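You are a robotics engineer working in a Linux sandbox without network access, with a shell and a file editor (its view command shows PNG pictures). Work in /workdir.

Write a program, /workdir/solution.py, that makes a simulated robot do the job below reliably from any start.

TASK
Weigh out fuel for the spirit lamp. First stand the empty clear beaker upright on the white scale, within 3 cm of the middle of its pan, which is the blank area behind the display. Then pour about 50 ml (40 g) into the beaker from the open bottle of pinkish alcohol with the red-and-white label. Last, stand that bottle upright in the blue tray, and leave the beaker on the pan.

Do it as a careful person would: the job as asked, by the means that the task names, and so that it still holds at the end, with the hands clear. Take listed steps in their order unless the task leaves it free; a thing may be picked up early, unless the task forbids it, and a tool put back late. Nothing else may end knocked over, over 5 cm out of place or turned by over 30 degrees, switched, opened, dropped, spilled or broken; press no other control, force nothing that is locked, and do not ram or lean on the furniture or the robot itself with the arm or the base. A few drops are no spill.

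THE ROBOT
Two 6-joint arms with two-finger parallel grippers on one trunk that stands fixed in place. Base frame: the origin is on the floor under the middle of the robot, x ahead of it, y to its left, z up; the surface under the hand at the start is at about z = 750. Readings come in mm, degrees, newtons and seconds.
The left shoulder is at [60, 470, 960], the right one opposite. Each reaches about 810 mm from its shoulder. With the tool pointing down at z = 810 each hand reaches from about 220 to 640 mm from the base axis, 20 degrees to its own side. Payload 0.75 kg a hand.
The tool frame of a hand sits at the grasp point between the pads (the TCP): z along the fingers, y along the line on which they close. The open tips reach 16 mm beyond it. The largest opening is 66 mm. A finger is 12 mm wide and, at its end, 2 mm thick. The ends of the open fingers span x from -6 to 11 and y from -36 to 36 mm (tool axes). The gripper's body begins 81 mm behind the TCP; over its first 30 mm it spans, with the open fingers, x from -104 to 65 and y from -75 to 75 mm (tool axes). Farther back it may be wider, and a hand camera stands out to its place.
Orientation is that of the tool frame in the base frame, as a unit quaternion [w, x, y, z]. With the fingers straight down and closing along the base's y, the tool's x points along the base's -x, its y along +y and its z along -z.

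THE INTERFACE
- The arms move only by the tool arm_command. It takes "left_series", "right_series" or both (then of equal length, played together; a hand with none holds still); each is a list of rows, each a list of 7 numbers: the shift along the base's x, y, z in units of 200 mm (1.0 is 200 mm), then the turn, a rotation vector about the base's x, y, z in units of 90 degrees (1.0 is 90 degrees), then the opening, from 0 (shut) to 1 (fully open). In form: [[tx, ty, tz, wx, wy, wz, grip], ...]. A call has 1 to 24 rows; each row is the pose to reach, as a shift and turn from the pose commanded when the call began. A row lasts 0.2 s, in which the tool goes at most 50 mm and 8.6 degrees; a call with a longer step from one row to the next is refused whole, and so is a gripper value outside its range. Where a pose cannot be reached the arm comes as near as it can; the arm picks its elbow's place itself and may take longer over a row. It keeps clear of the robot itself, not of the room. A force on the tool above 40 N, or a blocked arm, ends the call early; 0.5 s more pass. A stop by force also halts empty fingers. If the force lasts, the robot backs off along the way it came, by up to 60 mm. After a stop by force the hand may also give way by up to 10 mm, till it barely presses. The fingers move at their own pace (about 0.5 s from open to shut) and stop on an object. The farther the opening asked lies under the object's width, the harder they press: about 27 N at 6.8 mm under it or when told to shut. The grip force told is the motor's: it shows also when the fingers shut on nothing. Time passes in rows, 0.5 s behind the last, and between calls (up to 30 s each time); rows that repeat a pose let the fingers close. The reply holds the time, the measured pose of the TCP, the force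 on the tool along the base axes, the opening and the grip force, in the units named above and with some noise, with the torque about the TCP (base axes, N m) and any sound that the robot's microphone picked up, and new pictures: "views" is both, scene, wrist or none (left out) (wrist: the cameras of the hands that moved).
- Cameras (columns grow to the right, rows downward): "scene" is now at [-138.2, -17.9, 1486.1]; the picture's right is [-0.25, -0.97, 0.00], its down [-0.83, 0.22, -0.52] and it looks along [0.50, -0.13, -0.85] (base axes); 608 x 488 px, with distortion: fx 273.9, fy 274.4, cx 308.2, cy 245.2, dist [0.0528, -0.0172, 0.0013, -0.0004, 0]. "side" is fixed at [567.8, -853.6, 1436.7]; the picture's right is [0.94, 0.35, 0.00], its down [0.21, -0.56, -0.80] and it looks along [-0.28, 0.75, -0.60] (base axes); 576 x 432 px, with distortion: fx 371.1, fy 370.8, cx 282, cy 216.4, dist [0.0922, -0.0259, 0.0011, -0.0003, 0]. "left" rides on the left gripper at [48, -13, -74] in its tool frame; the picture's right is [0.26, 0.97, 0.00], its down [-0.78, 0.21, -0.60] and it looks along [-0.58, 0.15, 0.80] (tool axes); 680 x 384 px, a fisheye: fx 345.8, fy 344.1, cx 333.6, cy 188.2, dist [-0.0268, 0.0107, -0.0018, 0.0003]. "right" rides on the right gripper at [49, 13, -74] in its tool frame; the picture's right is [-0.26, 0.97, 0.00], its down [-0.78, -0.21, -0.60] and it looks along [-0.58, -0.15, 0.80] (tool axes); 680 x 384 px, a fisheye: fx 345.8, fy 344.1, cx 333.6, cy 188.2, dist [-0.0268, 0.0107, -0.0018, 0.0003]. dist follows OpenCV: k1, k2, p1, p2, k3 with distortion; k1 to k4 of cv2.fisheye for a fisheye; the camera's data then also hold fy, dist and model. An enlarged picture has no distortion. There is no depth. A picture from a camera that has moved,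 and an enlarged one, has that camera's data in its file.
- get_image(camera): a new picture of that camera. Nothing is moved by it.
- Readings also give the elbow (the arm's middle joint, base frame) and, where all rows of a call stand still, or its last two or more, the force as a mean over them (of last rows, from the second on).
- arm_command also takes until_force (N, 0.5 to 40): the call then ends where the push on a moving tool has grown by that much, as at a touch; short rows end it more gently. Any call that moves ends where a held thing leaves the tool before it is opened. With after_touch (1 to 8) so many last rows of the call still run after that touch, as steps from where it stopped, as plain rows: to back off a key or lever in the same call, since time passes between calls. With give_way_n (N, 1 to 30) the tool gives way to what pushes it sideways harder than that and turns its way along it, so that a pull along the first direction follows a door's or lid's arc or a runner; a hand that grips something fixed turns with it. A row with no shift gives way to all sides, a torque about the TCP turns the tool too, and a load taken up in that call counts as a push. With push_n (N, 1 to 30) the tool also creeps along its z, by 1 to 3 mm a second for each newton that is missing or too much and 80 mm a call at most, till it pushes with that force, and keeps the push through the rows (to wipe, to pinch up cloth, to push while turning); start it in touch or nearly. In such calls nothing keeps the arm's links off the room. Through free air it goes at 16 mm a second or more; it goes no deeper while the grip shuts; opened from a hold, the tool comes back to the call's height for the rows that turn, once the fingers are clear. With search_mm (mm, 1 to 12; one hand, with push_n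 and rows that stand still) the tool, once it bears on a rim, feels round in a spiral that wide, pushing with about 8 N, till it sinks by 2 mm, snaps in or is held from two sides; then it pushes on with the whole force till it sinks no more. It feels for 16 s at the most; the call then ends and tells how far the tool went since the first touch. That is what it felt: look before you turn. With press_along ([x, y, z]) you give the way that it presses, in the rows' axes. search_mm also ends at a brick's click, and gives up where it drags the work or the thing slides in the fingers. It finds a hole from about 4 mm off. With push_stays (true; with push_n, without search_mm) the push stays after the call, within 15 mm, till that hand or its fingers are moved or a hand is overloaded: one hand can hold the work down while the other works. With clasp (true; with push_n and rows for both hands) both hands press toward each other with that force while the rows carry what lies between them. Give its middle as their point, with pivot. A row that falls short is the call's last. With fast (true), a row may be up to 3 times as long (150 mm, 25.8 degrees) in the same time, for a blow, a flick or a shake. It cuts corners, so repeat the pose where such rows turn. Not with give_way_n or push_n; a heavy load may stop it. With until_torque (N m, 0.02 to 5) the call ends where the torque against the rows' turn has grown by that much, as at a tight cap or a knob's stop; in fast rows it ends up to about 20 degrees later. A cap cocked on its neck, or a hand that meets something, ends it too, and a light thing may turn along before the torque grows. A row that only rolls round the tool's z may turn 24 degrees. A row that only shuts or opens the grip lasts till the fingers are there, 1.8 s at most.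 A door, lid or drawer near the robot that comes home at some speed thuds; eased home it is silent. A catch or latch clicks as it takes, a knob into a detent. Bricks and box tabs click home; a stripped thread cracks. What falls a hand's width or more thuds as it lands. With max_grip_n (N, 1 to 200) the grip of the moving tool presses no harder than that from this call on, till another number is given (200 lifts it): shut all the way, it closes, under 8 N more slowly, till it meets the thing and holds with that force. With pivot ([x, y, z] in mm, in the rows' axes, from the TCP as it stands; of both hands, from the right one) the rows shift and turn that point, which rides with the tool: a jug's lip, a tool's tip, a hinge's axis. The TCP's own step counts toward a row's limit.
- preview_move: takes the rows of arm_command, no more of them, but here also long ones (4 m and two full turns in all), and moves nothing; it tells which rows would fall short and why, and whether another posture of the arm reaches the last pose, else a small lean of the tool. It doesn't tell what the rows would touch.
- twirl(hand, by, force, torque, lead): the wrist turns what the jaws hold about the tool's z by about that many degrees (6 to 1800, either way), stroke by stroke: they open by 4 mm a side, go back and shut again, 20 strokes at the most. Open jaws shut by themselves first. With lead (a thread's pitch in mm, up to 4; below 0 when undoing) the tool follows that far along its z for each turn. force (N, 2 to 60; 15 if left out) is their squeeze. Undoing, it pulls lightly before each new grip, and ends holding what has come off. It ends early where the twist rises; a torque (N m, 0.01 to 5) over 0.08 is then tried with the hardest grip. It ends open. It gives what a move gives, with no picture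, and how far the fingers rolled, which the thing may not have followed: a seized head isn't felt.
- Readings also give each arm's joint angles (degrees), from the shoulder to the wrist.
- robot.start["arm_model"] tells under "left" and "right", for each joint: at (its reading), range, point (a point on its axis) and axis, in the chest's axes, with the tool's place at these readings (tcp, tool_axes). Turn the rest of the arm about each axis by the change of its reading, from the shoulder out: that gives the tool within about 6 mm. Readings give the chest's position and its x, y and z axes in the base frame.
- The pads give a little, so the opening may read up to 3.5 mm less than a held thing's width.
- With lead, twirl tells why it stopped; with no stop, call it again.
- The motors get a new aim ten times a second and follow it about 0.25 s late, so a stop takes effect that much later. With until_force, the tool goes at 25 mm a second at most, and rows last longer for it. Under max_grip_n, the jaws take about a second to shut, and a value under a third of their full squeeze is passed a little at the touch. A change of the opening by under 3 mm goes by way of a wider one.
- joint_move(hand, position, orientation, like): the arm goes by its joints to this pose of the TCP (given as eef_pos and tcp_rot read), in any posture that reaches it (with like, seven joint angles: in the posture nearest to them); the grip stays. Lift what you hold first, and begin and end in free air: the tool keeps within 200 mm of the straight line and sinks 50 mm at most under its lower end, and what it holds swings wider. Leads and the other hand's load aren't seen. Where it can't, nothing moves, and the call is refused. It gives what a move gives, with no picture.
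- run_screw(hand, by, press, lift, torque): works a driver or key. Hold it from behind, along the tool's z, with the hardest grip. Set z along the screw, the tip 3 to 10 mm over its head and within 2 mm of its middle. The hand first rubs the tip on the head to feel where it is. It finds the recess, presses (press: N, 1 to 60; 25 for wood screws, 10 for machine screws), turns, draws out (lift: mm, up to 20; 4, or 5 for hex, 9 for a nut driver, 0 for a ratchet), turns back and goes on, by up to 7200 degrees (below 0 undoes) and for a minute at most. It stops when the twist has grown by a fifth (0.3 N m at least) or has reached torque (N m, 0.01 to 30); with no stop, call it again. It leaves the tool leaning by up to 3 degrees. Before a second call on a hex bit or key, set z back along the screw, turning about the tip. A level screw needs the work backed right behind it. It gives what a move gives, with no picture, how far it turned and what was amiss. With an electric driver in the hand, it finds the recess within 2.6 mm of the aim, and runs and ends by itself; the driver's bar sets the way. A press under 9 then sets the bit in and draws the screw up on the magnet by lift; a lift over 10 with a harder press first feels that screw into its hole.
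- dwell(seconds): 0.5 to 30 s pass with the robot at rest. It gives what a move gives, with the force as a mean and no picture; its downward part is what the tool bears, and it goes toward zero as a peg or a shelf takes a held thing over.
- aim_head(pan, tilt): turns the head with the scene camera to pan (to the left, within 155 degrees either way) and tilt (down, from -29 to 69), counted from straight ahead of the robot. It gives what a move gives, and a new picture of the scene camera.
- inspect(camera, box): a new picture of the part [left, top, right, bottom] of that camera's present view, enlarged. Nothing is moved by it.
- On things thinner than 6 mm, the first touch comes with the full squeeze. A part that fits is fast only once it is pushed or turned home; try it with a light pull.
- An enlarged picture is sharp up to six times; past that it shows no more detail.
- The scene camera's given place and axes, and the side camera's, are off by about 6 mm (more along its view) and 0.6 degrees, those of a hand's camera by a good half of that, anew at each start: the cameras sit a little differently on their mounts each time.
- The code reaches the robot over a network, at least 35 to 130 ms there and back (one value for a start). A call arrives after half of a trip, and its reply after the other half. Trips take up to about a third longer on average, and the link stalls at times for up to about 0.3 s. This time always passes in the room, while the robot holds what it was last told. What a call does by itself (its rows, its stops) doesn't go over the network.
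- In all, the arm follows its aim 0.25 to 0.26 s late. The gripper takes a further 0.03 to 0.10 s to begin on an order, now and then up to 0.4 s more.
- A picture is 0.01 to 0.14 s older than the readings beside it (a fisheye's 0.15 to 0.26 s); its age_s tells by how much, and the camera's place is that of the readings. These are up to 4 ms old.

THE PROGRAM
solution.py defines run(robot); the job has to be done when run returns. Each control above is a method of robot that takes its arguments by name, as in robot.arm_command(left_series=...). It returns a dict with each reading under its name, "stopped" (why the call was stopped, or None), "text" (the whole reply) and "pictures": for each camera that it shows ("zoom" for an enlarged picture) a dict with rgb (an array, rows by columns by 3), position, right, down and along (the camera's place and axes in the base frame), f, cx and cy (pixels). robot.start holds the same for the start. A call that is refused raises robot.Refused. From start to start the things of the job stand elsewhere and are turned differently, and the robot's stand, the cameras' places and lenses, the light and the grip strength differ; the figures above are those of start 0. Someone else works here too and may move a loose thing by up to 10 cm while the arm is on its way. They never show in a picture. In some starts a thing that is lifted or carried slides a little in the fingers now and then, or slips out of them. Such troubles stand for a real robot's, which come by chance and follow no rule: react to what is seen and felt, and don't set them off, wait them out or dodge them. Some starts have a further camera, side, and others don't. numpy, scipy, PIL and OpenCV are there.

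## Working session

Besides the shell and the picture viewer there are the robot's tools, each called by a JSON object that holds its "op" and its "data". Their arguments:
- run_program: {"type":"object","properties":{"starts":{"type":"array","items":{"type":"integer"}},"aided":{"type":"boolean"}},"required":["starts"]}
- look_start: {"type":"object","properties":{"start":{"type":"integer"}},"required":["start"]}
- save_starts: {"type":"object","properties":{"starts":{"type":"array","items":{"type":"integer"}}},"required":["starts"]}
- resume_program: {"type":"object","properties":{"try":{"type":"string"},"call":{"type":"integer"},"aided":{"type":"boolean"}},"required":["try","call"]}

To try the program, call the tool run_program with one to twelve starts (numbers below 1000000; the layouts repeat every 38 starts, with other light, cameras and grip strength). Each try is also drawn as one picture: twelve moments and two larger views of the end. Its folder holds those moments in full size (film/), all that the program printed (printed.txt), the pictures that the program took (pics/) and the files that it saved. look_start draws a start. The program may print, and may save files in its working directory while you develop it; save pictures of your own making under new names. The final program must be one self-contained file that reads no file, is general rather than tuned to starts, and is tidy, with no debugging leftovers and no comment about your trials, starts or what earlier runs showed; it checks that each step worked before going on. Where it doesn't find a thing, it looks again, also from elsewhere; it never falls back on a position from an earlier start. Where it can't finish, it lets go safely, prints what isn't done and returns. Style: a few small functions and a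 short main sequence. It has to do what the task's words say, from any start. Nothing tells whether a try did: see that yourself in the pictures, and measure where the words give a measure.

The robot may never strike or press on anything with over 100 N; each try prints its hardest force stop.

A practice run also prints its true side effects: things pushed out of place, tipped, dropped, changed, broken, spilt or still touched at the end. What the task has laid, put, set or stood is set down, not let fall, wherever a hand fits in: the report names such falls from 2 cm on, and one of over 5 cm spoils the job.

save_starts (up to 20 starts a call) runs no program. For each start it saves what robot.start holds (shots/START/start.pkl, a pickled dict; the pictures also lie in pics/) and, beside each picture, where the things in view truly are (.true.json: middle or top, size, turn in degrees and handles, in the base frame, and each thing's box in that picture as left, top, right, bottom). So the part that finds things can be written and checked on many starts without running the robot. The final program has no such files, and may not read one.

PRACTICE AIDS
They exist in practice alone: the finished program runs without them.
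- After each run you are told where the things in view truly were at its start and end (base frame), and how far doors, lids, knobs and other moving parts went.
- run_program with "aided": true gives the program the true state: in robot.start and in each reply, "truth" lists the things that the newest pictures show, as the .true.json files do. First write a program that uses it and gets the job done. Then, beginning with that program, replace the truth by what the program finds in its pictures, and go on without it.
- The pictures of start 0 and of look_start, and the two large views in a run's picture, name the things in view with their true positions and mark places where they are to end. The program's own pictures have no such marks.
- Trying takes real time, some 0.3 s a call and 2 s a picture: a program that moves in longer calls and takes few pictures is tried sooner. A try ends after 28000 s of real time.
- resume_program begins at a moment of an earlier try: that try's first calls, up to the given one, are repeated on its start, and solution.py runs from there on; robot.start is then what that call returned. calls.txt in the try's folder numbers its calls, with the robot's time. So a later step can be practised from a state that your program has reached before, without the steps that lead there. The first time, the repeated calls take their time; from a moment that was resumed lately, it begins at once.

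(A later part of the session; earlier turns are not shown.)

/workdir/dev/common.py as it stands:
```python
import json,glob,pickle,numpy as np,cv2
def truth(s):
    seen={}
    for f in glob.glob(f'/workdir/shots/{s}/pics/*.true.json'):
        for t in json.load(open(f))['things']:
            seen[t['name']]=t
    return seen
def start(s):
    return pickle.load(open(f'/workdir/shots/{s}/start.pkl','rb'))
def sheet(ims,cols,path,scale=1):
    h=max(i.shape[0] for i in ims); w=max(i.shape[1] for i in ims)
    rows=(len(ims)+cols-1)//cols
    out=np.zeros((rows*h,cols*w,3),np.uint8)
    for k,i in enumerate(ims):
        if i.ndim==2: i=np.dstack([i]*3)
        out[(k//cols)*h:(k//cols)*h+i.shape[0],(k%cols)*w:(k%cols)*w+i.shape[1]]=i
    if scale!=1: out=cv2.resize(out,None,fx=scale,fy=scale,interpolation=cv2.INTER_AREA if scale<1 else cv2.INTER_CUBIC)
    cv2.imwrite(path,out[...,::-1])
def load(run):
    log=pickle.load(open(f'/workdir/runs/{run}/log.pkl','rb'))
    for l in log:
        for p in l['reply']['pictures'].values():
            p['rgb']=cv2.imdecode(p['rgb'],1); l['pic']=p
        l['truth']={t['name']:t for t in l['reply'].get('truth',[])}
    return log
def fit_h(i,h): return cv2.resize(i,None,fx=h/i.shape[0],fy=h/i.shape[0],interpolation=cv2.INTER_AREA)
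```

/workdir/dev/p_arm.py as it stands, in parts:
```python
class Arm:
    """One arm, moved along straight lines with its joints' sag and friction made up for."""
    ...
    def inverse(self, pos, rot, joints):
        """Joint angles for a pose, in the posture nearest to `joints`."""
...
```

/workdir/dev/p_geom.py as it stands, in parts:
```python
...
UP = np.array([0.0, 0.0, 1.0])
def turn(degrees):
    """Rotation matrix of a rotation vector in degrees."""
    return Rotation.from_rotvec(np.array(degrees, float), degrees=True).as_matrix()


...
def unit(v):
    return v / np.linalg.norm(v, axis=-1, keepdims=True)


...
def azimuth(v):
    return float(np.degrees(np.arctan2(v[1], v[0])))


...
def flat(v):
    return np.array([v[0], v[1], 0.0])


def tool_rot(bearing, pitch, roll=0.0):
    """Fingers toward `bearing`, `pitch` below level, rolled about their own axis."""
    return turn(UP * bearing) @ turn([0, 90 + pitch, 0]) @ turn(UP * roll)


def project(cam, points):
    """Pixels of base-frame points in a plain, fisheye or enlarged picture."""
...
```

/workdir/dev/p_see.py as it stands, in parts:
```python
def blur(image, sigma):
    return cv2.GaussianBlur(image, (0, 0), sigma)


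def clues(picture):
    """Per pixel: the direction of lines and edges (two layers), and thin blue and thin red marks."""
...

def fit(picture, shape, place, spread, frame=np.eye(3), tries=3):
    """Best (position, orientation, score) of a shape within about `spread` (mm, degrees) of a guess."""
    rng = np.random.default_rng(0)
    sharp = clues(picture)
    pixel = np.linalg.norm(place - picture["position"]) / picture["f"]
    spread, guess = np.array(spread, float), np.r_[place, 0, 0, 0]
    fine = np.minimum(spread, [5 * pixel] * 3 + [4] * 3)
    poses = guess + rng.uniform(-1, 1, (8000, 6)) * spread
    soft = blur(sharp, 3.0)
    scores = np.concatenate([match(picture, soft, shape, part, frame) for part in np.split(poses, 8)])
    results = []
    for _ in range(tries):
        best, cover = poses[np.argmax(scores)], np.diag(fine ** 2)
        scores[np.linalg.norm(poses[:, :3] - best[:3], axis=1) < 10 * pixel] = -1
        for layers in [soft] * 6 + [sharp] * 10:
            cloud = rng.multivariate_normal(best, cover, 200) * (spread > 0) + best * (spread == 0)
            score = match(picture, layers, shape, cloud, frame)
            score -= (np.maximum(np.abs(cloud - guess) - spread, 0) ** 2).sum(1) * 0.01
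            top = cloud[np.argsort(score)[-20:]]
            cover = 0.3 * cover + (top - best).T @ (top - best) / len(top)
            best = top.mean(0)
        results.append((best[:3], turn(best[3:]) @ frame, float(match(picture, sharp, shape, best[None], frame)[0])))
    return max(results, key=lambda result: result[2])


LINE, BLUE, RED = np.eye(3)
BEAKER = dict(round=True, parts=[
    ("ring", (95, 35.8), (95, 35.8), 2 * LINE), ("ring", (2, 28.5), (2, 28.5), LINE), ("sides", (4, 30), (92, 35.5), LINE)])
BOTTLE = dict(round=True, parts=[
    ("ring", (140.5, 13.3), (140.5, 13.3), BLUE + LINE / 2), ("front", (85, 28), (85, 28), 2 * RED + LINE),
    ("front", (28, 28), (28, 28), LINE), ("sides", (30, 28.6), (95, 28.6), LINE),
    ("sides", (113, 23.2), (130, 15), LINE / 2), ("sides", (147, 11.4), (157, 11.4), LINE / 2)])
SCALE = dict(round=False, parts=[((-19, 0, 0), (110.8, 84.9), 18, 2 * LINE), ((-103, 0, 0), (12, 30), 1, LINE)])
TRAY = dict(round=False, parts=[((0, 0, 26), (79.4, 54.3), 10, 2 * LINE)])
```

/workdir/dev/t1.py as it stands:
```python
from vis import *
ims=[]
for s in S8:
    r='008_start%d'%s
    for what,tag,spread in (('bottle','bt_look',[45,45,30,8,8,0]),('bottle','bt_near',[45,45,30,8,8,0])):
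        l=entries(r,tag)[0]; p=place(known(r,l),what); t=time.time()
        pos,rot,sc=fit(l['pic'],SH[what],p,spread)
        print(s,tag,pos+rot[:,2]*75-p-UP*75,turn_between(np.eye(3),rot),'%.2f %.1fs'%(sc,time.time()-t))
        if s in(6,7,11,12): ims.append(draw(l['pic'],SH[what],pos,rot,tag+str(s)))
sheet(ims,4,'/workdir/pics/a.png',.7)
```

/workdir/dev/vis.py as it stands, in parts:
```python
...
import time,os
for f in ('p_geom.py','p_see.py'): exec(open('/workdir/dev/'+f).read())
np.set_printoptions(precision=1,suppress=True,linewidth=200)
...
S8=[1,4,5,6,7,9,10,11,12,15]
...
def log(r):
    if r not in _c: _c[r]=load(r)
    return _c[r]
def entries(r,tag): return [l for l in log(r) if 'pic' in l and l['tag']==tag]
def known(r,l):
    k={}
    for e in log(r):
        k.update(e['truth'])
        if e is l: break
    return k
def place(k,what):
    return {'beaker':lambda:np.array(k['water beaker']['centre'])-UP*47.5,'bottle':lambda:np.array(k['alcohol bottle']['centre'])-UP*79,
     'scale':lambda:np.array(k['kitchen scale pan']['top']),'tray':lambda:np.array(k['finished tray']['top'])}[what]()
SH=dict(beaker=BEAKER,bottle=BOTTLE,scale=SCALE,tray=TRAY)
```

View /workdir/pics/a.png

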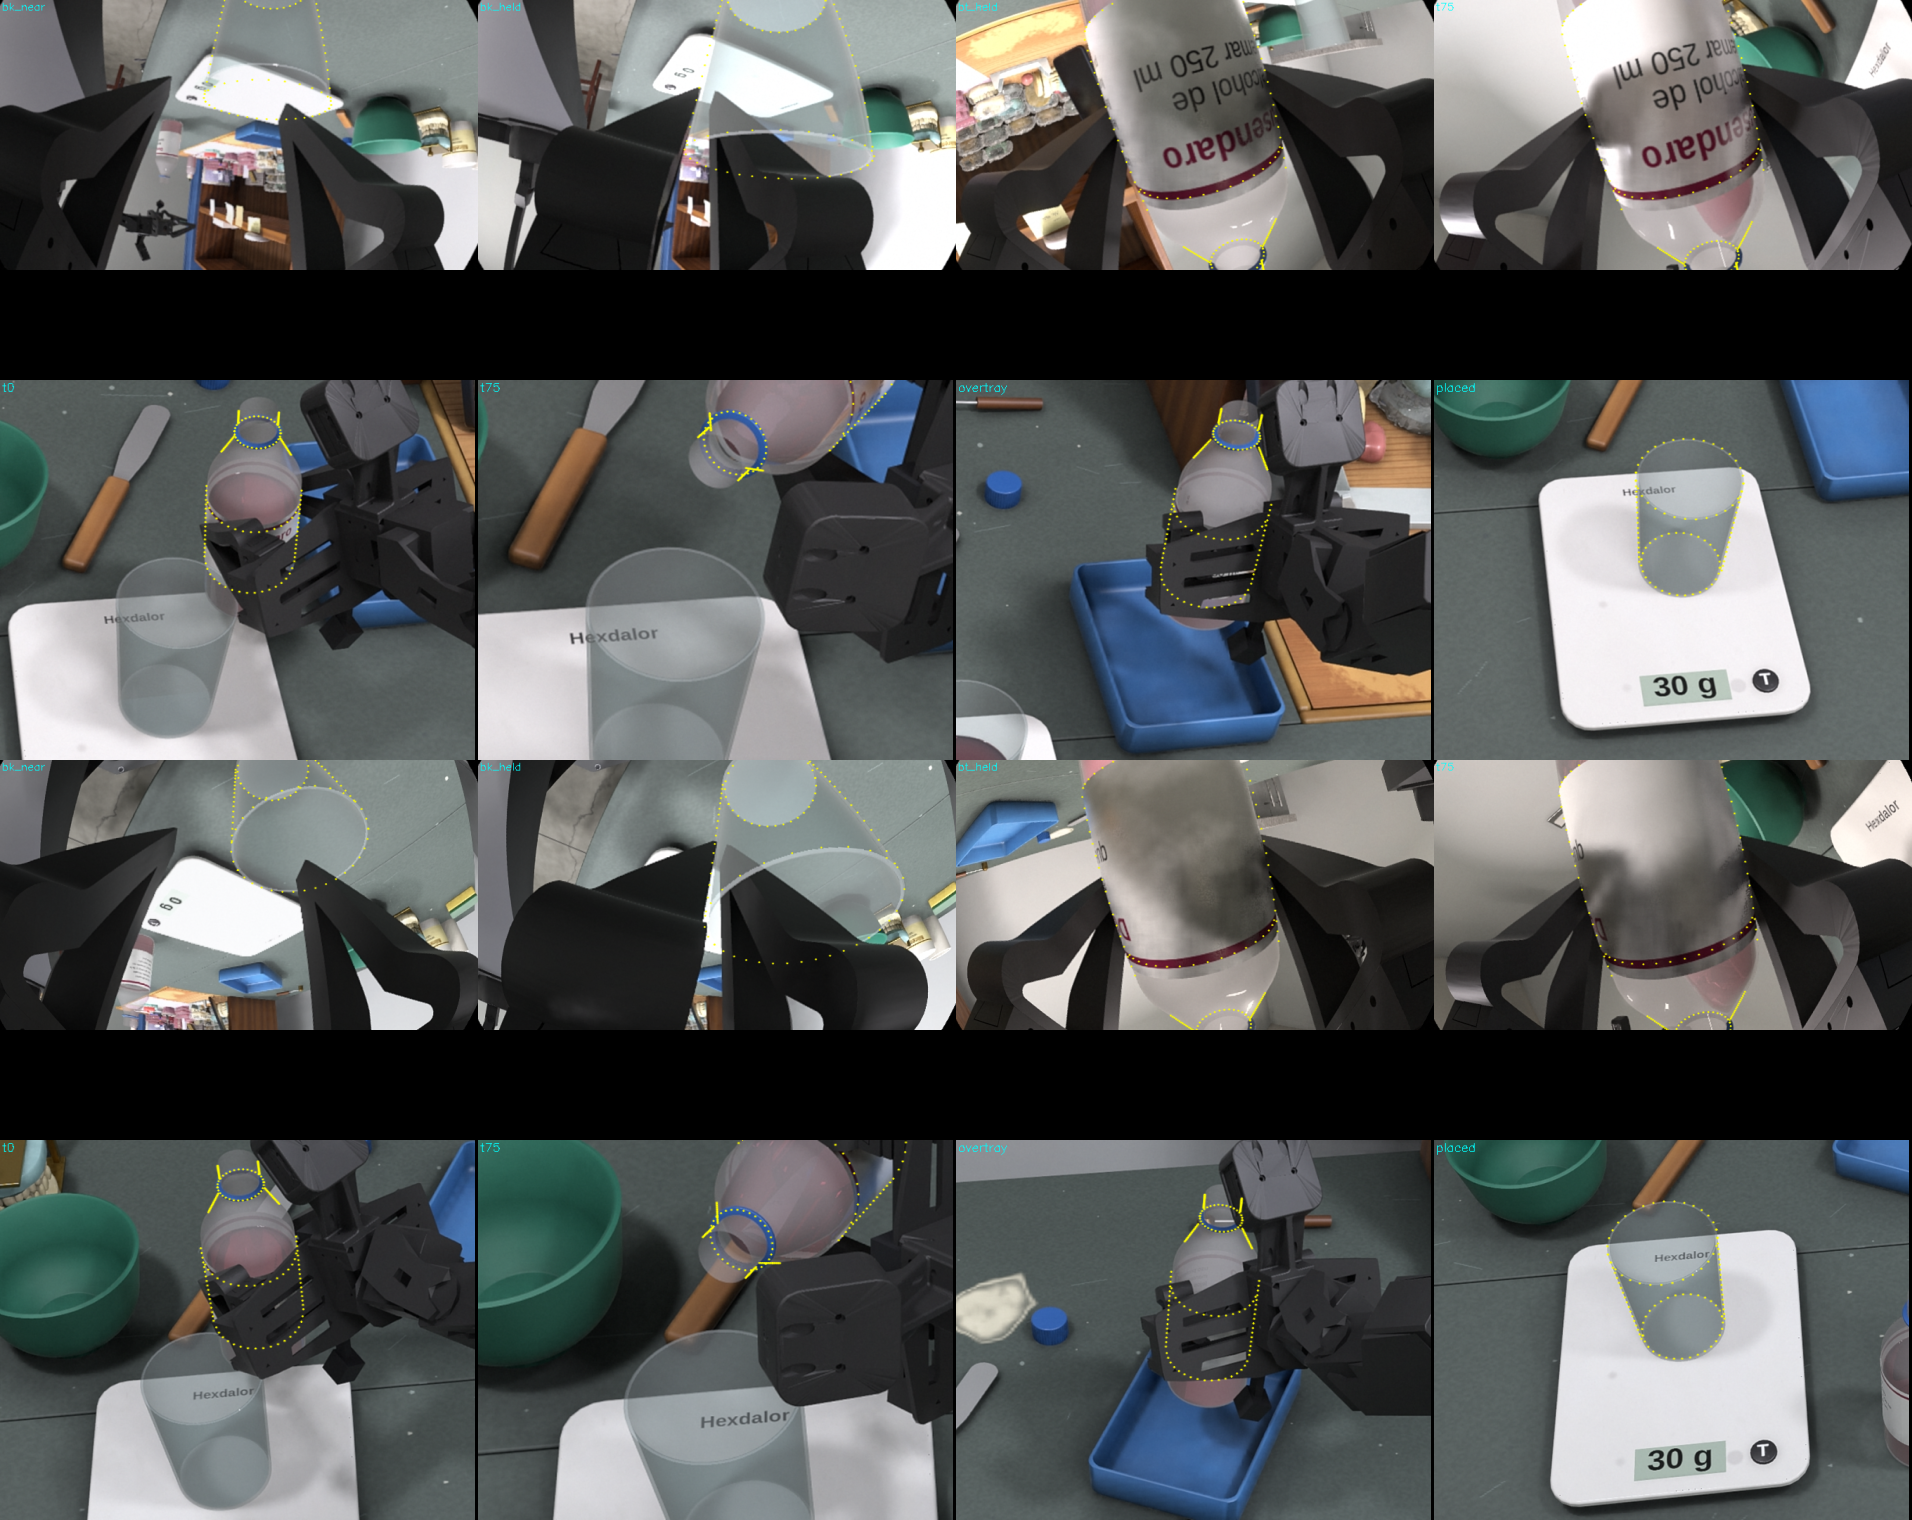

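```bash
cd /workdir/dev && cat > t4.py <<'EOF'
from vis import *
vals={'007_start2':[0,0,30,40,46,52,58,63,68,72,77,82,87,92,97,101,105,110,114,118,122,126,130,134,136,136,136,136],
'007_start14':[0,0,30,30,30,30,32,33,37,40,44,48,53,56,61,65,70,74,79,84,88,92,97,101,104,103,103,103]}
data=[]
for r in list(vals)+['008_start%d'%s for s in S8]:
    ls=[l for l in log(r) if 'pic' in l and l['tag'] in('scale','over','placed','pour','after','endscale')]
    l=ls[0]; pos,rot,sc=fit(l['pic'],SCALE,place(known(r,l),'scale'),[30,30,30,0,0,3])
    for l,v in zip(ls,vals.get(r,[0])): data.append((l['pic'],pos,rot,v))
pickle.dump(data,open('disp.pkl','wb'))
ims=[]
for pic,pos,rot,v in data:
    y,x=np.meshgrid(np.arange(28,-28,-1/3),np.arange(-92.5,-113.5,-1/3))
    uv=project(pic,pos+np.dstack([x,y,0*x])@rot.T).astype('f4')
    g=cv2.remap(pic['rgb'][...,1],uv,None,cv2.INTER_LINEAR).astype('f4')
    ink=np.clip(1-g/np.percentile(g,75),0,1); ink/=ink.max()
    cols=np.flatnonzero((ink>.5).any(0)); rows=np.flatnonzero((ink>.5)[:,:cols[-1]-32].any(1))
    print((v,int(cols[0]),int(cols[-1]),int(rows[0]),int(rows[-1])),end=' ')
    ims.append((ink*255).astype('u1'))
sheet(ims,11,'/workdir/pics/a.png')
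EOF
python3 t4.py
```

```text
(0, 41, 126, 3, 47) (0, 41, 126, 4, 48) (30, 22, 144, 3, 48) (40, 21, 144, 3, 48) (46, 21, 144, 3, 48) (52, 22, 144, 3, 48) (58, 22, 144, 3, 48) (63, 22, 144, 3, 48) (68, 22, 144, 3, 48) (72, 23, 144, 3, 47) (77, 22, 144, 2, 47) (82, 22, 144, 3, 48) (87, 22, 144, 3, 48) (92, 22, 144, 3, 48) (97, 22, 144, 3, 48) (101, 11, 156, 5, 46) (105, 11, 156, 5, 46) (110, 11, 156, 5, 46) (114, 11, 156, 5, 46) (118, 11, 156, 5, 47) (122, 11, 156, 5, 46) (126, 11, 156, 5, 47) (130, 11, 156, 5, 46) (134, 11, 156, 5, 46) (136, 11, 156, 5, 47) (136, 11, 156, 5, 47) (136, 11, 156, 5, 47) (136, 12, 156, 5, 47) (0, 39, 125, 2, 47) (0, 39, 125, 3, 46) (30, 21, 143, 2, 47) (30, 21, 143, 2, 47) (30, 21, 143, 2, 47) (30, 21, 143, 2, 47) (32, 21, 143, 2, 47) (33, 21, 143, 2, 47) (37, 21, 143, 2, 47) (40, 20, 143, 2, 47) (44, 19, 144, 1, 46) (48, 20, 143, 2, 47) (53, 21, 143, 2, 47) (56, 21, 144, 2, 47) (61, 21, 143, 2, 46) (65, 21, 143, 2, 47) (70, 22, 143, 2, 47) (74, 21, 144, 1, 46) (79, 22, 143, 2, 47) (84, 21, 143, 2, 47) (88, 21, 143, 2, 47) (92, 21, 143, 2, 47) (97, 21, 143, 2, 47) (101, 10, 156, 4, 45) (104, 10, 156, 4, 45) (103, 10, 156, 4, 45) (103, 10, 156, 4, 45) (103, 10, 155, 4, 46) (0, 41, 126, 3, 47) (0, 40, 126, 3, 48) (0, 40, 126, 2, 46) (0, 40, 126, 3, 47) (0, 40, 126, 1, 46) (0, 40, 126, 2, 47) (0, 40, 126, 2, 47) (0, 40, 126, 1, 46) (0, 40, 126, 3, 47) (0, 40, 126, 9, 54) 
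```

View /workdir/pics/a.png

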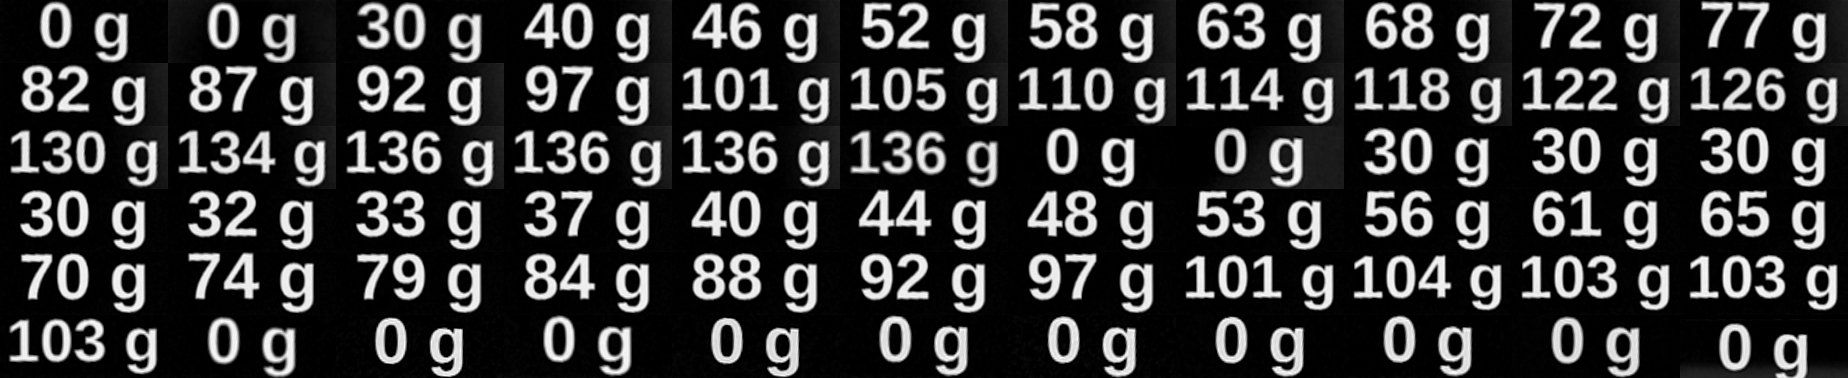

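```bash
cd /workdir/dev && cat > p_read.py <<'EOF'


def display_marks(picture, pan, rot):
    """The characters on the scale's display, from left to right, as small normalised patches."""
    y, x = np.meshgrid(np.arange(29, -29, -1 / 3), np.arange(-87, -119, -1 / 3))
    grid = project(picture, pan + np.dstack([x, y, 0 * x]) @ rot.T).astype("f4")
    grey = cv2.remap(picture["rgb"][..., 1], grid, None, cv2.INTER_LINEAR).astype("f4") + 1
    ink = 1 - grey / cv2.morphologyEx(grey, cv2.MORPH_CLOSE, np.ones((15, 15)))
    _, _, boxes, _ = cv2.connectedComponentsWithStats((ink > 0.6 * np.percentile(ink, 98)).astype("u1"), connectivity=4)
    marks = []
    for left, top, width, height, _ in sorted(boxes[1:].tolist()):
        if 33 < height < 57:
            patch = cv2.getRectSubPix(ink, (int(0.7 * height), height), (left + (width - 1) / 2, top + (height - 1) / 2))
            patch = cv2.resize(patch, (6, 9), interpolation=cv2.INTER_AREA).ravel()
            marks.append(unit(patch - patch.mean()))
    return marks


def read_display(picture, pan, rot):
    """Grams shown, or None if the display isn't legible."""
    glyphs = np.array([[int(c, 16) for c in glyph] for glyph in GLYPHS.values()], float)
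    glyphs = unit(glyphs - glyphs.mean(1, keepdims=True))
    likeness = [glyphs @ mark for mark in display_marks(picture, pan, rot)]
    text = "".join(list(GLYPHS)[np.argmax(like)] if like.max() > 0.8 else "?" for like in likeness)
    return int(text[:-1]) if text.endswith("g") and text[:-1].isdigit() else None
EOF
cat > t5.py <<'EOF'
from vis import *
exec(open('p_read.py').read())
data=pickle.load(open('disp.pkl','rb')); acc={}
for pic,pos,rot,v in data:
    m=display_marks(pic,pos,rot); t=str(v)+'g'
    assert len(m)==len(t),(v,len(m))
    for a,c in zip(m,t): acc.setdefault(c,[]).append(a)
GLYPHS={}
for c in '0123456789g':
    a=np.mean(acc[c],0); a=np.round((a-a.min())/np.ptp(a)*15).astype(int); GLYPHS[c]=''.join('%x'%x for x in a)
open('p_glyph.py','w').write('\n# The display\'s characters: 6 by 9 cells, one hex digit of ink each.\nGLYPHS = {\n'+''.join('    "%s": "%s",\n'%i for i in GLYPHS.items())+'}\n')
G=np.array([[int(c,16) for c in g] for g in GLYPHS.values()],float); G=unit(G-G.mean(1,keepdims=True))
for c in acc:
    L=np.sort(np.array(acc[c])@G.T,1); print(c,len(L),'%.2f %.2f'%(L[:,-1].min(),(L[:,-1]-L[:,-2]).min()),end=' | ')
rng=np.random.default_rng(0); bad=none=0; t=time.time()
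for k in range(5):
  for pic,pos,rot,v in data:
    im=blur(pic['rgb'].astype('f4'),0.3+0.45*k)*rng.uniform(.5,1.3)+rng.normal(0,5,pic['rgb'].shape)
    r=read_display(dict(pic,rgb=np.clip(im,0,255).astype('u1')),pos+rng.uniform(-2.5,2.5,3)*[1,1,0],rot)
    bad+=r is not None and r!=v; none+=r is None
  print(k,bad,none)
t=time.time(); read_display(pic,pos,rot); print(time.time()-t)
EOF
python3 t5.py; cat p_glyph.py
```

```text
0 31 0.97 0.26 | g 66 0.97 0.14 | 3 20 0.98 0.27 | 4 11 0.99 0.79 | 6 11 0.98 0.24 | 5 6 0.99 0.29 | 2 9 0.99 0.46 | 8 9 0.99 0.25 | 7 10 1.00 0.51 | 9 5 0.99 0.19 | 1 24 0.99 0.67 | 0 0 0
1 0 0
2 0 0
3 0 12
4 0 52
0.001588582992553711

# The display's characters: 6 by 9 cells, one hex digit of ink each.
GLYPHS = {
    "0": "19ee917f77f6cd01dbdb00cdeb00bddb00cdbd01db6f78f609ee90",
    "1": "18fe10bdee1061ce1000ce1000ce1000ce1000ce1045df53dfeffd",
    "2": "2aeeb39f76eb6700cd0003ea003dd205ec303eb100cf8666ceeeed",
    "3": "2beeb2be67fa5501dc0048e601dfa20024eb8600bece77ec2beeb3",
    "4": "002de4009ef405e8f41d76f48c16f4e627f5feeefe3338f60006e4",
    "5": "9eeee8ae5442cd1100ceceb2bd89fb1100be5400bede67fa3ceea1",
    "6": "08eeb16f86e7bc0021db7b81efaaf9ec00cdcc00bd6f76fa08eeb1",
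    "7": "deeeed6777dc0005f5001db0007f3001db0005f70009f3000ae200",
    "8": "2beeb2af55facd10dc6f77f62deed2cd11ddfb00bfce44ed2bfec3",
    "9": "2beea1af67f8dc00cddc00ce9f89fe19c9be1200cc9e68f61bee80",
    "g": "2ceb9caf43eedc00aedb009ecd10ce6fcbde0473ae6c43db2beeb2",
}
```

```bash
cd /workdir/dev && cat > t6.py <<'EOF'
from vis import *
H=np.arange(-4,165,.5); Rr=np.arange(8,32,.25)
def scan(pic,pos,rot,a0,a1):
    c=clues(pic); eye=rot.T@(pic['position']-pos); rot=rot@turn(UP*azimuth(eye)); a=np.linspace(a0,a1,25)
    h,r=np.meshgrid(H,Rr,indexing='ij'); P=np.stack([r[...,None]*np.cos(a),r[...,None]*np.sin(a),h[...,None]+0*a],-1)@rot.T+pos
    px=project(pic,P.reshape(-1,25,3)).astype('f4'); m=(px[:,1:]+px[:,:-1])/2; s=np.concatenate([cv2.remap(c,q,None,cv2.INTER_LINEAR) for q in np.array_split(m,4)])
    tx,ty=np.moveaxis(np.diff(px,axis=1),-1,0)
    return ((s[...,0]*(ty*ty-tx*tx)-s[...,1]*2*tx*ty)/(tx*tx+ty*ty)).mean(1).reshape(h.shape)
F=B=0; ims=[]
for s in S8:
    r='008_start%d'%s; l=entries(r,'scale')[0]; pos,rot,sc=fit(l['pic'],SCALE,place(known(r,l),'scale'),[30,30,30,0,0,3])
    ray=pos-l['pic']['position']; shift=ray*(768-pos[2])/ray[2]; off=pos+shift-place(known(r,l),'scale')
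    l=entries(r,'bottle')[0]; pic=dict(l['pic'],position=l['pic']['position']+shift); p=place(known(r,l),'bottle')
    pos,rot,sc=fit(pic,BOTTLE,p,[30,30,0,0,0,0]); pos2=fit(pic,BOTTLE,p,[30,30,20,0,0,0])[0]
    l=entries(r,'beaker')[0]; pk=dict(l['pic'],position=l['pic']['position']+shift); q=place(known(r,l),'beaker'); b=fit(pk,BEAKER,q,[30,30,0,0,0,0])[0];b2=fit(pk,BEAKER,q,[30,30,20,0,0,0])[0]
    print(s,shift,off,pos-p-off,'%.1f'%(pos2[2]-750),b-q-off,'%.1f'%(b2[2]-750))
    F=F+scan(pic,pos,rot,-1.4,1.4)/10; B=B+scan(pic,pos,rot,1.7,4.58)/10
    if s in (5,12): c=project(pic,pos+UP*110); ims.append(cv2.resize(cv2.getRectSubPix(pic['rgb'],(170,200),(float(c[0]),float(c[1]))),None,fx=3.4,fy=3.4,interpolation=cv2.INTER_CUBIC))
for n,M in (('front',F),('back',B)):
    pk=(M==ndimage.maximum_filter(M,5))&(M>.25); print(n,[(float(H[i]),float(Rr[j]),round(float(M[i,j]),2)) for i,j in zip(*np.nonzero(pk))])
    ims.append(cv2.resize(np.clip(M[::-1]*300,0,255).astype('u1'),None,fx=2,fy=2))
sheet(ims,4,'/workdir/pics/a.png',.7)
EOF
python3 t6.py
```

```text
1 [-1.6  0.3  2.1] [14.8 10.9  0. ] [ 3.6 -0.2  0. ] -10.4 [-1.6 -1.3  0. ] -1.6
4 [-3.9 -0.1  5.6] [ 6.6 -0.5  0. ] [0.6 0.  0. ] -2.5 [ 0.2 -0.2  0. ] 1.5
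5 [-0.1 -0.   0.2] [1.5 3.  0. ] [0.4 0.3 0. ] -6.7 [3.  1.1 0. ] 3.4
6 [ 0.8 -0.  -1.1] [ 1.2 -0.9  0. ] [ 4.4 -0.9  0. ] -5.4 [-3.1  0.2  0. ] 3.0
7 [-2.   0.3  2.5] [-6.4 -4.1  0. ] [ 0.7 -1.3  0. ] -1.5 [2.6 0.2 0. ] 6.8
9 [-4.4  0.9  5.9] [ 1.2 12.6  0. ] [ 1.1 -1.7  0. ] -4.8 [2.1 1.  0. ] 6.3
10 [ 5.3 -1.  -7.1] [-0.3 -8.5  0. ] [0.5 0.3 0. ] -4.6 [ 2.5 -0.1  0. ] 2.5
11 [-8.3  1.3 10.2] [1.9 1.5 0. ] [ 1.8 -1.1  0. ] -6.2 [ 0.4 -0.1  0. ] 4.4
12 [ 4.7 -0.7 -6.3] [1.8 6.5 0. ] [ 3.  -1.6  0. ] -6.6 [-0.9 -0.3  0. ] 2.5
15 [  9.7   0.2 -14.8] [18.   2.1  0. ] [-2.5 -0.4  0. ] -5.9 [1.4 0.  0. ] 3.6
front [(1.0, 27.5, 0.81), (30.5, 28.75, 1.02), (82.5, 26.75, 0.72), (85.5, 28.75, 0.71), (86.0, 27.5, 0.69), (87.5, 28.5, 0.67), (92.0, 28.75, 0.67), (95.5, 23.25, 0.29), (104.0, 29.0, 0.25), (139.5, 13.75, 0.8), (141.5, 11.0, 0.73)]
back [(80.5, 27.25, 0.8), (83.5, 29.75, 0.59), (86.0, 29.75, 0.55), (89.5, 26.75, 0.47), (91.0, 28.75, 0.45), (106.5, 26.75, 0.43), (138.0, 11.5, 0.47), (140.0, 14.25, 0.52), (141.5, 10.75, 0.57), (157.0, 10.75, 0.54)]
```

View /workdir/pics/a.png

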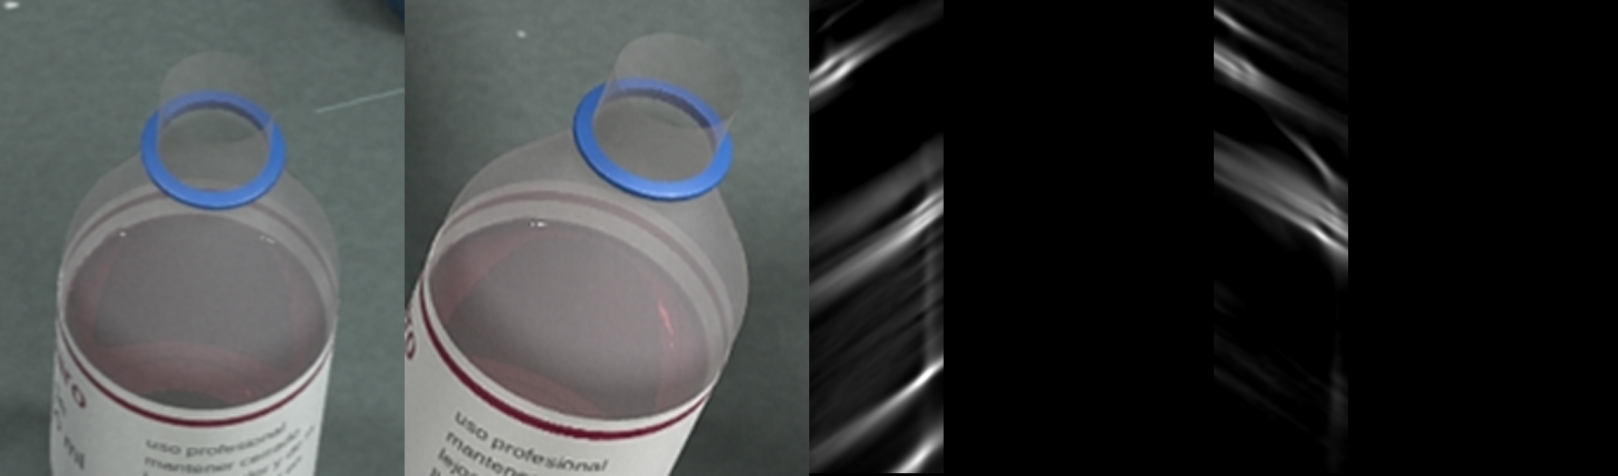

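```bash
cd /workdir/dev && python3 - <<'EOF'
s=open('p_see.py').read()
s=s[:s.index('LINE, BLUE')]+'''LINE, BLUE, RED = np.eye(3)
BEAKER = dict(round=True, parts=[
    ("ring", (95, 35.9), (95, 35.9), 2 * LINE), ("ring", (2, 28.6), (2, 28.6), LINE), ("sides", (4, 30.1), (92, 35.6), LINE)])
BOTTLE = dict(round=True, parts=[
    ("ring", (141, 12.5), (141, 12.5), BLUE), ("ring", (140, 14), (140, 14), LINE / 2), ("ring", (157, 10.8), (157, 10.8), LINE / 3),
    ("front", (85.7, 28.7), (85.7, 28.7), 2 * RED), ("ring", (85.7, 28.7), (85.7, 28.7), LINE / 2), ("ring", (91.5, 28.7), (91.5, 28.7), LINE / 2),
    ("front", (30.3, 28.7), (30.3, 28.7), LINE), ("front", (1, 27.5), (1, 27.5), LINE / 2), ("sides", (31, 28.7), (91, 28.7), LINE),
    ("sides", (101, 27.9), (107, 26.7), LINE / 3), ("sides", (113, 23.8), (128, 16), LINE / 3)])
SCALE = dict(round=False, parts=[((-19, 0, 0), (110.8, 84.9), 18, 2 * LINE), ((-103, 0, 0), (12, 30), 1, LINE)])
TRAY = dict(round=False, parts=[((0, 0, 26), (79.4, 54.3), 10, 2 * LINE)])
'''
open('p_see.py','w').write(s)
EOF
python3 t3.py | grep -v "^bk\|beaker\|scale"; python3 t6.py | head -10; python3 t1.py
```

```text
shift [ 4.6 -1.  -6.1] off [6.  4.1 0. ]
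bt_near [  3.7 -11.5  -4.9] in tool [-2.3 -3.8 35.1] [-52.8   0.4 -22.3] 0.56
bt_grip [  4.9 -12.1  -3.6] in tool [1.8 0.9 0.1] [-52.4   3.5 -23. ] 0.43
bt_held [  6.7 -13.2  -2.3] in tool [1.6 0.9 0.2] [-52.4   3.8 -22.9] 0.45
t75 [ 0. -0.  0.] in tool [ 4.3  0.7 -0.6] [-52.3   2.7 -23.2] 0.44
t0 fit ring - true [ 4.9 -5.6 -4.6] read - true [ 4.1 -6.5 -3.7] tilt fit/read/true 4.1 5.9 5 0.53
t75 fit ring - true [-4.  -2.2  2. ] read - true [ 7.1 -8.3 -3.8] tilt fit/read/true 73.4 75.0 74 0.36
overtray fit ring - true [ 3.1 -5.6 -4. ] read - true [ 2.3 -5.8 -4.7] tilt fit/read/true 3.2 4.3 3 0.45
end bottle [ 4.2 -2.8 -4.1] 0.77
shift [-4.7 -0.9  6.3] off [-5.5 -3.8  0. ]
bt_near [-0.9  3.3 -2.9] in tool [-14.    4.8  35.1] [-52.4   2.3 -23.1] 0.61
bt_grip [-0.5  2.7 -1.3] in tool [-1.2 -0.3  1.3] [-52.5   0.9 -22.9] 0.45
bt_held [ 0.7  4.6 -1.3] in tool [ 0.7 -0.5 -1.5] [-51.8   0.6 -24.4] 0.42
t75 [0. 0. 0.] in tool [ 1.8 -1.1 -2.2] [-51.6   0.6 -24.9] 0.41
t0 fit ring - true [ 1.3 -1.4  2.2] read - true [-1.1  7.2 -0.7] tilt fit/read/true 1.6 1.7 2 0.43
t75 fit ring - true [0.8 1.5 3. ] read - true [-3.7  8.5 -3.6] tilt fit/read/true 69.8 72.0 70 0.37
overtray fit ring - true [ 9.  -2.8 -4.1] read - true [5.2 9.8 2. ] tilt fit/read/true 3.4 0.8 3 0.28
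end bottle [ 5.7  1.1 -1.3] 0.82
1 [-1.6  0.3  2.1] [14.8 10.9  0. ] [ 3.7 -0.2  0. ] -8.1 [-1.7 -1.3  0. ] -2.9
4 [-3.9 -0.1  5.6] [ 6.6 -0.5  0. ] [ 1.1 -0.2  0. ] -1.6 [ 0.2 -0.2  0. ] 0.1
5 [-0.1 -0.   0.2] [1.5 3.  0. ] [0.6 0.2 0. ] -1.7 [3.1 1.1 0. ] 2.1
6 [ 0.8 -0.  -1.1] [ 1.2 -0.9  0. ] [ 4.6 -1.   0. ] 0.8 [-3.1  0.3  0. ] 1.9
7 [-2.   0.3  2.5] [-6.4 -4.1  0. ] [ 0.8 -1.4  0. ] 4.6 [2.8 0.3 0. ] 5.5
9 [-4.4  0.9  5.9] [ 1.2 12.6  0. ] [ 1.2 -1.8  0. ] -0.9 [2.2 0.9 0. ] 4.7
10 [ 5.3 -1.  -7.1] [-0.3 -8.5  0. ] [0.6 0.3 0. ] -0.5 [ 2.6 -0.1  0. ] 1.0
11 [-8.3  1.3 10.2] [1.9 1.5 0. ] [ 1.9 -1.1  0. ] -0.9 [ 0.4 -0.1  0. ] 3.1
12 [ 4.7 -0.7 -6.3] [1.8 6.5 0. ] [ 3.1 -1.7  0. ] -2.0 [-0.9 -0.3  0. ] 1.3
15 [  9.7   0.2 -14.8] [18.   2.1  0. ] [-2.3 -0.5  0. ] -2.5 [1.3 0.  0. ] 2.4
1 bt_look [11.  -7.5  0.8] [0.4 2.  0. ] 0.52 1.1s
1 bt_near [ 9.6 -7.8 -2.1] [0.1 2.  0. ] 0.59 1.0s
4 bt_look [-12.9   9.   12.8] [2.1 0.7 0. ] 0.46 0.9s
4 bt_near [-12.8   9.1  12.9] [2.2 0.9 0. ] 0.46 0.9s
5 bt_look [-9.2 14.2 -4.9] [-2.6 -1.6  0. ] 0.59 1.0s
5 bt_near [-5.9 14.  -4.3] [-2.6 -1.5  0. ] 0.51 0.9s
6 bt_look [-32.5  18.6  -5.4] [0.3 3.  0. ] 0.48 0.8s
6 bt_near [-29.   18.5  -5.2] [0.  3.1 0. ] 0.44 0.9s
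7 bt_look [  5.5   9.9 -24.6] [-1.1  5.1  0. ] 0.51 1.0s
7 bt_near [  9.5  14.3 -18. ] [-1.   4.5  0. ] 0.56 0.9s
9 bt_look [ 1.2 11.6 -7.4] [-1.9  1.2  0. ] 0.60 0.8s
9 bt_near [ 4.9 15.5 -3. ] [-1.6  0.5  0. ] 0.60 1.1s
10 bt_look [12.2  2.9 -7.7] [-1.2  0.9  0. ] 0.59 0.9s
10 bt_near [12.9  6.3 -5.9] [-0.7  0.6  0. ] 0.58 0.8s
11 bt_look [-11.7  24.2   7.2] [-1.2 -2.3  0. ] 0.51 0.9s
11 bt_near [-7.6 25.5  8.1] [-1.1 -2.6  0. ] 0.51 0.9s
12 bt_look [22.  -9.4 -5.6] [ 1.3 -6.   0. ] 0.46 0.8s
12 bt_near [ 15.1 -14.5  -7. ] [-2.2 -0.4  0. ] 0.48 0.9s
15 bt_look [-9.2 10.  -0.2] [-0.2  0.9  0. ] 0.58 0.9s
15 bt_near [-7.1 10.3  1.1] [0.1 0.6 0. ] 0.56 1.0s
```

```bash
cd /workdir/dev && python3 - <<'EOF'
s=open('p_see.py').read()
s=s.replace('frame=np.eye(3), tries=3):','frame=np.eye(3), tries=4):').replace('(8000, 6)','(16000, 6)').replace('np.split(poses, 8)','np.split(poses, 16)')
open('p_see.py','w').write(s)
EOF
cat > t7.py <<'EOF'
from vis import *
import sys
for what in sys.argv[1:]:
  for s in S8:
    r='008_start%d'%s; out=[]
    for y in (220,-60,-340):
        l=entries(r,'tile%d'%y)[0]; p=place(known(r,entries(r,'tray')[0]),what)
        pos,rot,sc=fit(l['pic'],SH[what],np.array([420,y,p[2]]),[220,170,0,0,0,dict(scale=10,tray=90).get(what,0)])
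        out.append('%s%s %.2f'%('in ' if abs(p[1]-y)<170 else '   ','HIT ' if np.linalg.norm(pos-p)<30 else 'miss',sc))
    print(what,s,' | '.join(out))
EOF
(python3 t7.py beaker scale tray > o1 & python3 t7.py bottle > o2; wait); cat o1 o2
```

```text
beaker 1 in HIT  0.75 | in HIT  0.72 |    miss 0.23
beaker 4 in HIT  0.69 |    miss 0.23 |    miss 0.22
beaker 5 in HIT  0.71 |    miss 0.24 |    miss 0.16
beaker 6 in HIT  0.72 |    miss 0.25 |    miss 0.24
beaker 7 in HIT  0.79 | in HIT  0.77 |    miss 0.24
beaker 9 in HIT  0.72 |    miss 0.28 |    miss 0.24
beaker 10 in HIT  0.72 |    miss 0.23 |    miss 0.22
beaker 11 in HIT  0.76 |    miss 0.22 |    miss 0.29
beaker 12 in HIT  0.73 |    miss 0.20 |    miss 0.24
beaker 15 in HIT  0.68 |    miss 0.31 |    miss 0.24
scale 1    miss 0.40 | in HIT  1.06 |    miss 0.34
scale 4    miss 0.41 | in HIT  1.00 |    miss 0.37
scale 5 in HIT  1.08 | in HIT  1.07 |    miss 0.29
scale 6    miss 0.38 | in HIT  1.11 |    miss 0.30
scale 7    miss 0.45 | in HIT  1.08 |    miss 0.36
scale 9    miss 0.42 | in HIT  0.99 |    miss 0.33
scale 10    miss 0.42 | in HIT  0.96 |    miss 0.38
scale 11    miss 0.44 | in HIT  0.84 |    miss 0.39
scale 12    miss 0.41 | in HIT  0.96 |    miss 0.42
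scale 15    miss 0.44 | in HIT  0.60 |    miss 0.45
tray 1    miss 0.60 |    miss 0.59 | in HIT  0.88
tray 4    miss 0.58 |    miss 0.62 | in HIT  0.84
tray 5    miss 0.61 | in HIT  0.85 | in HIT  0.84
tray 6    miss 0.49 |    miss 0.59 | in HIT  0.86
tray 7    miss 0.55 |    miss 0.62 | in HIT  0.86
tray 9    miss 0.52 |    miss 0.62 | in HIT  0.81
tray 10    miss 0.54 |    miss 0.62 | in HIT  0.92
tray 11    miss 0.62 |    miss 0.57 | in HIT  0.80
tray 12    miss 0.57 |    miss 0.61 | in HIT  0.97
tray 15    miss 0.53 |    miss 0.62 | in HIT  0.75
bottle 1    miss 0.13 |    miss 0.16 | in HIT  0.62
bottle 4    miss 0.15 | in HIT  0.59 | in HIT  0.60
bottle 5    miss 0.12 | in HIT  0.58 |    miss 0.14
bottle 6    miss 0.14 | in HIT  0.68 | in HIT  0.69
bottle 7    miss 0.15 |    miss 0.20 | in HIT  0.72
bottle 9    miss 0.12 |    miss 0.16 | in HIT  0.72
bottle 10    miss 0.13 |    miss 0.21 | in HIT  0.70
bottle 11    miss 0.16 |    miss 0.18 | in HIT  0.65
bottle 12    miss 0.12 |    miss 0.20 | in HIT  0.76
bottle 15    miss 0.16 | in HIT  0.65 |    HIT  0.65
```

```bash
cd /workdir/dev && cat > t8.py <<'EOF'
from vis import *
exec(open('p_arm.py').read())
np.set_printoptions(precision=0,suppress=True)
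class Rb: start=start(0)
R=Arm(Rb,'right')
for pan in ((418,104),(468,66),(418,-138),(336,0),(468,-101)):
  for off in (15,25):
    rim=np.array([*pan,863.]); h=azimuth(rim-R.shoulder)+off
    G=tool_rot(h,25); ax=G.T@UP; F=tool_rot(h,25,-95); out=unit(flat(F@ax)); tcp=rim-10*out+UP*55-F@ax*83
    q=R.inverse(tcp,G,np.array([40,10,130,-40,-40,20.])); q2=q
    for r in range(0,111,10): q2=R.inverse(tcp,tool_rot(h,25,-r),q2)
    print(pan,off,tcp-rim,out*100,q,q2[5])
for tr in ((623,-97),(437,-324),(552,-448),(603,-403),(700,-100)):
    t=np.array([*tr,829.]); print(tr,R.inverse(t,tool_rot(azimuth(t-R.shoulder)+35,25),np.array([10,10,130,-60,-40,20.])))
EOF
python3 t8.py; python3 -c "
import cv2,numpy as np; print(cv2.__version__, cv2.remap(np.ones((9,9,6),'f4'),np.ones((2,2,2),'f4'),None,cv2.INTER_LINEAR).shape, cv2.GaussianBlur(np.ones((9,9,6),'f4'),(0,0),2).shape)"
```

```text
(418, 104) 15 [92. 13. 46.] [-99. -14.   0.] [  46.   57.   48. -115.  -27.  106.] -4.45166245614503
(418, 104) 25 [88. 28. 46.] [-95. -31.   0.] [  45.   68.   27. -123.  -42.  112.] 2.197859616002392
(468, 66) 15 [92.  4. 46.] [-100.   -4.    0.] [  41.   56.   50. -114.  -27.  104.] -6.141376670692124
(468, 66) 25 [90. 20. 46.] [-98. -22.   0.] [  40.   66.   31. -121.  -41.  110.] -0.03628266157131958
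(418, -138) 15 [ 92. -12.  46.] [-99.  13.   0.] [ 25.  25. 111. -63. -33.  44.] -66.38972544260999
(418, -138) 25 [92.  4. 46.] [-100.   -5.    0.] [ 24.  29. 104. -79. -40.  53.] -56.82510369130106
(336, 0) 15 [91. 15. 46.] [-99. -16.   0.] [ 44.  32.  96. -71. -29.  54.] -55.71285638311244
(336, 0) 25 [87. 31. 46.] [-94. -33.   0.] [ 43.  36.  89. -86. -37.  64.] -45.79971453806724
(468, -101) 15 [ 92. -13.  46.] [-99.  14.   0.] [ 27.  33.  95. -72. -29.  56.] -54.52582882155643
(468, -101) 25 [92.  3. 46.] [-100.   -3.    0.] [ 26.  37.  87. -87. -37.  65.] -44.64741439819988
(623, -97) [ 22.  57.  65. -92. -41.  69.]
(437, -324) [ -1.  27. 136. -65. -57.  17.]
(552, -448) [-14.  34. 118. -68. -50.  29.]
(603, -403) [ -8.  39. 105. -72. -47.  38.]
(700, -100) [  20.   77.   24. -115.  -45.  100.]
4.12.0 (2, 2, 6) (9, 9, 6)
```

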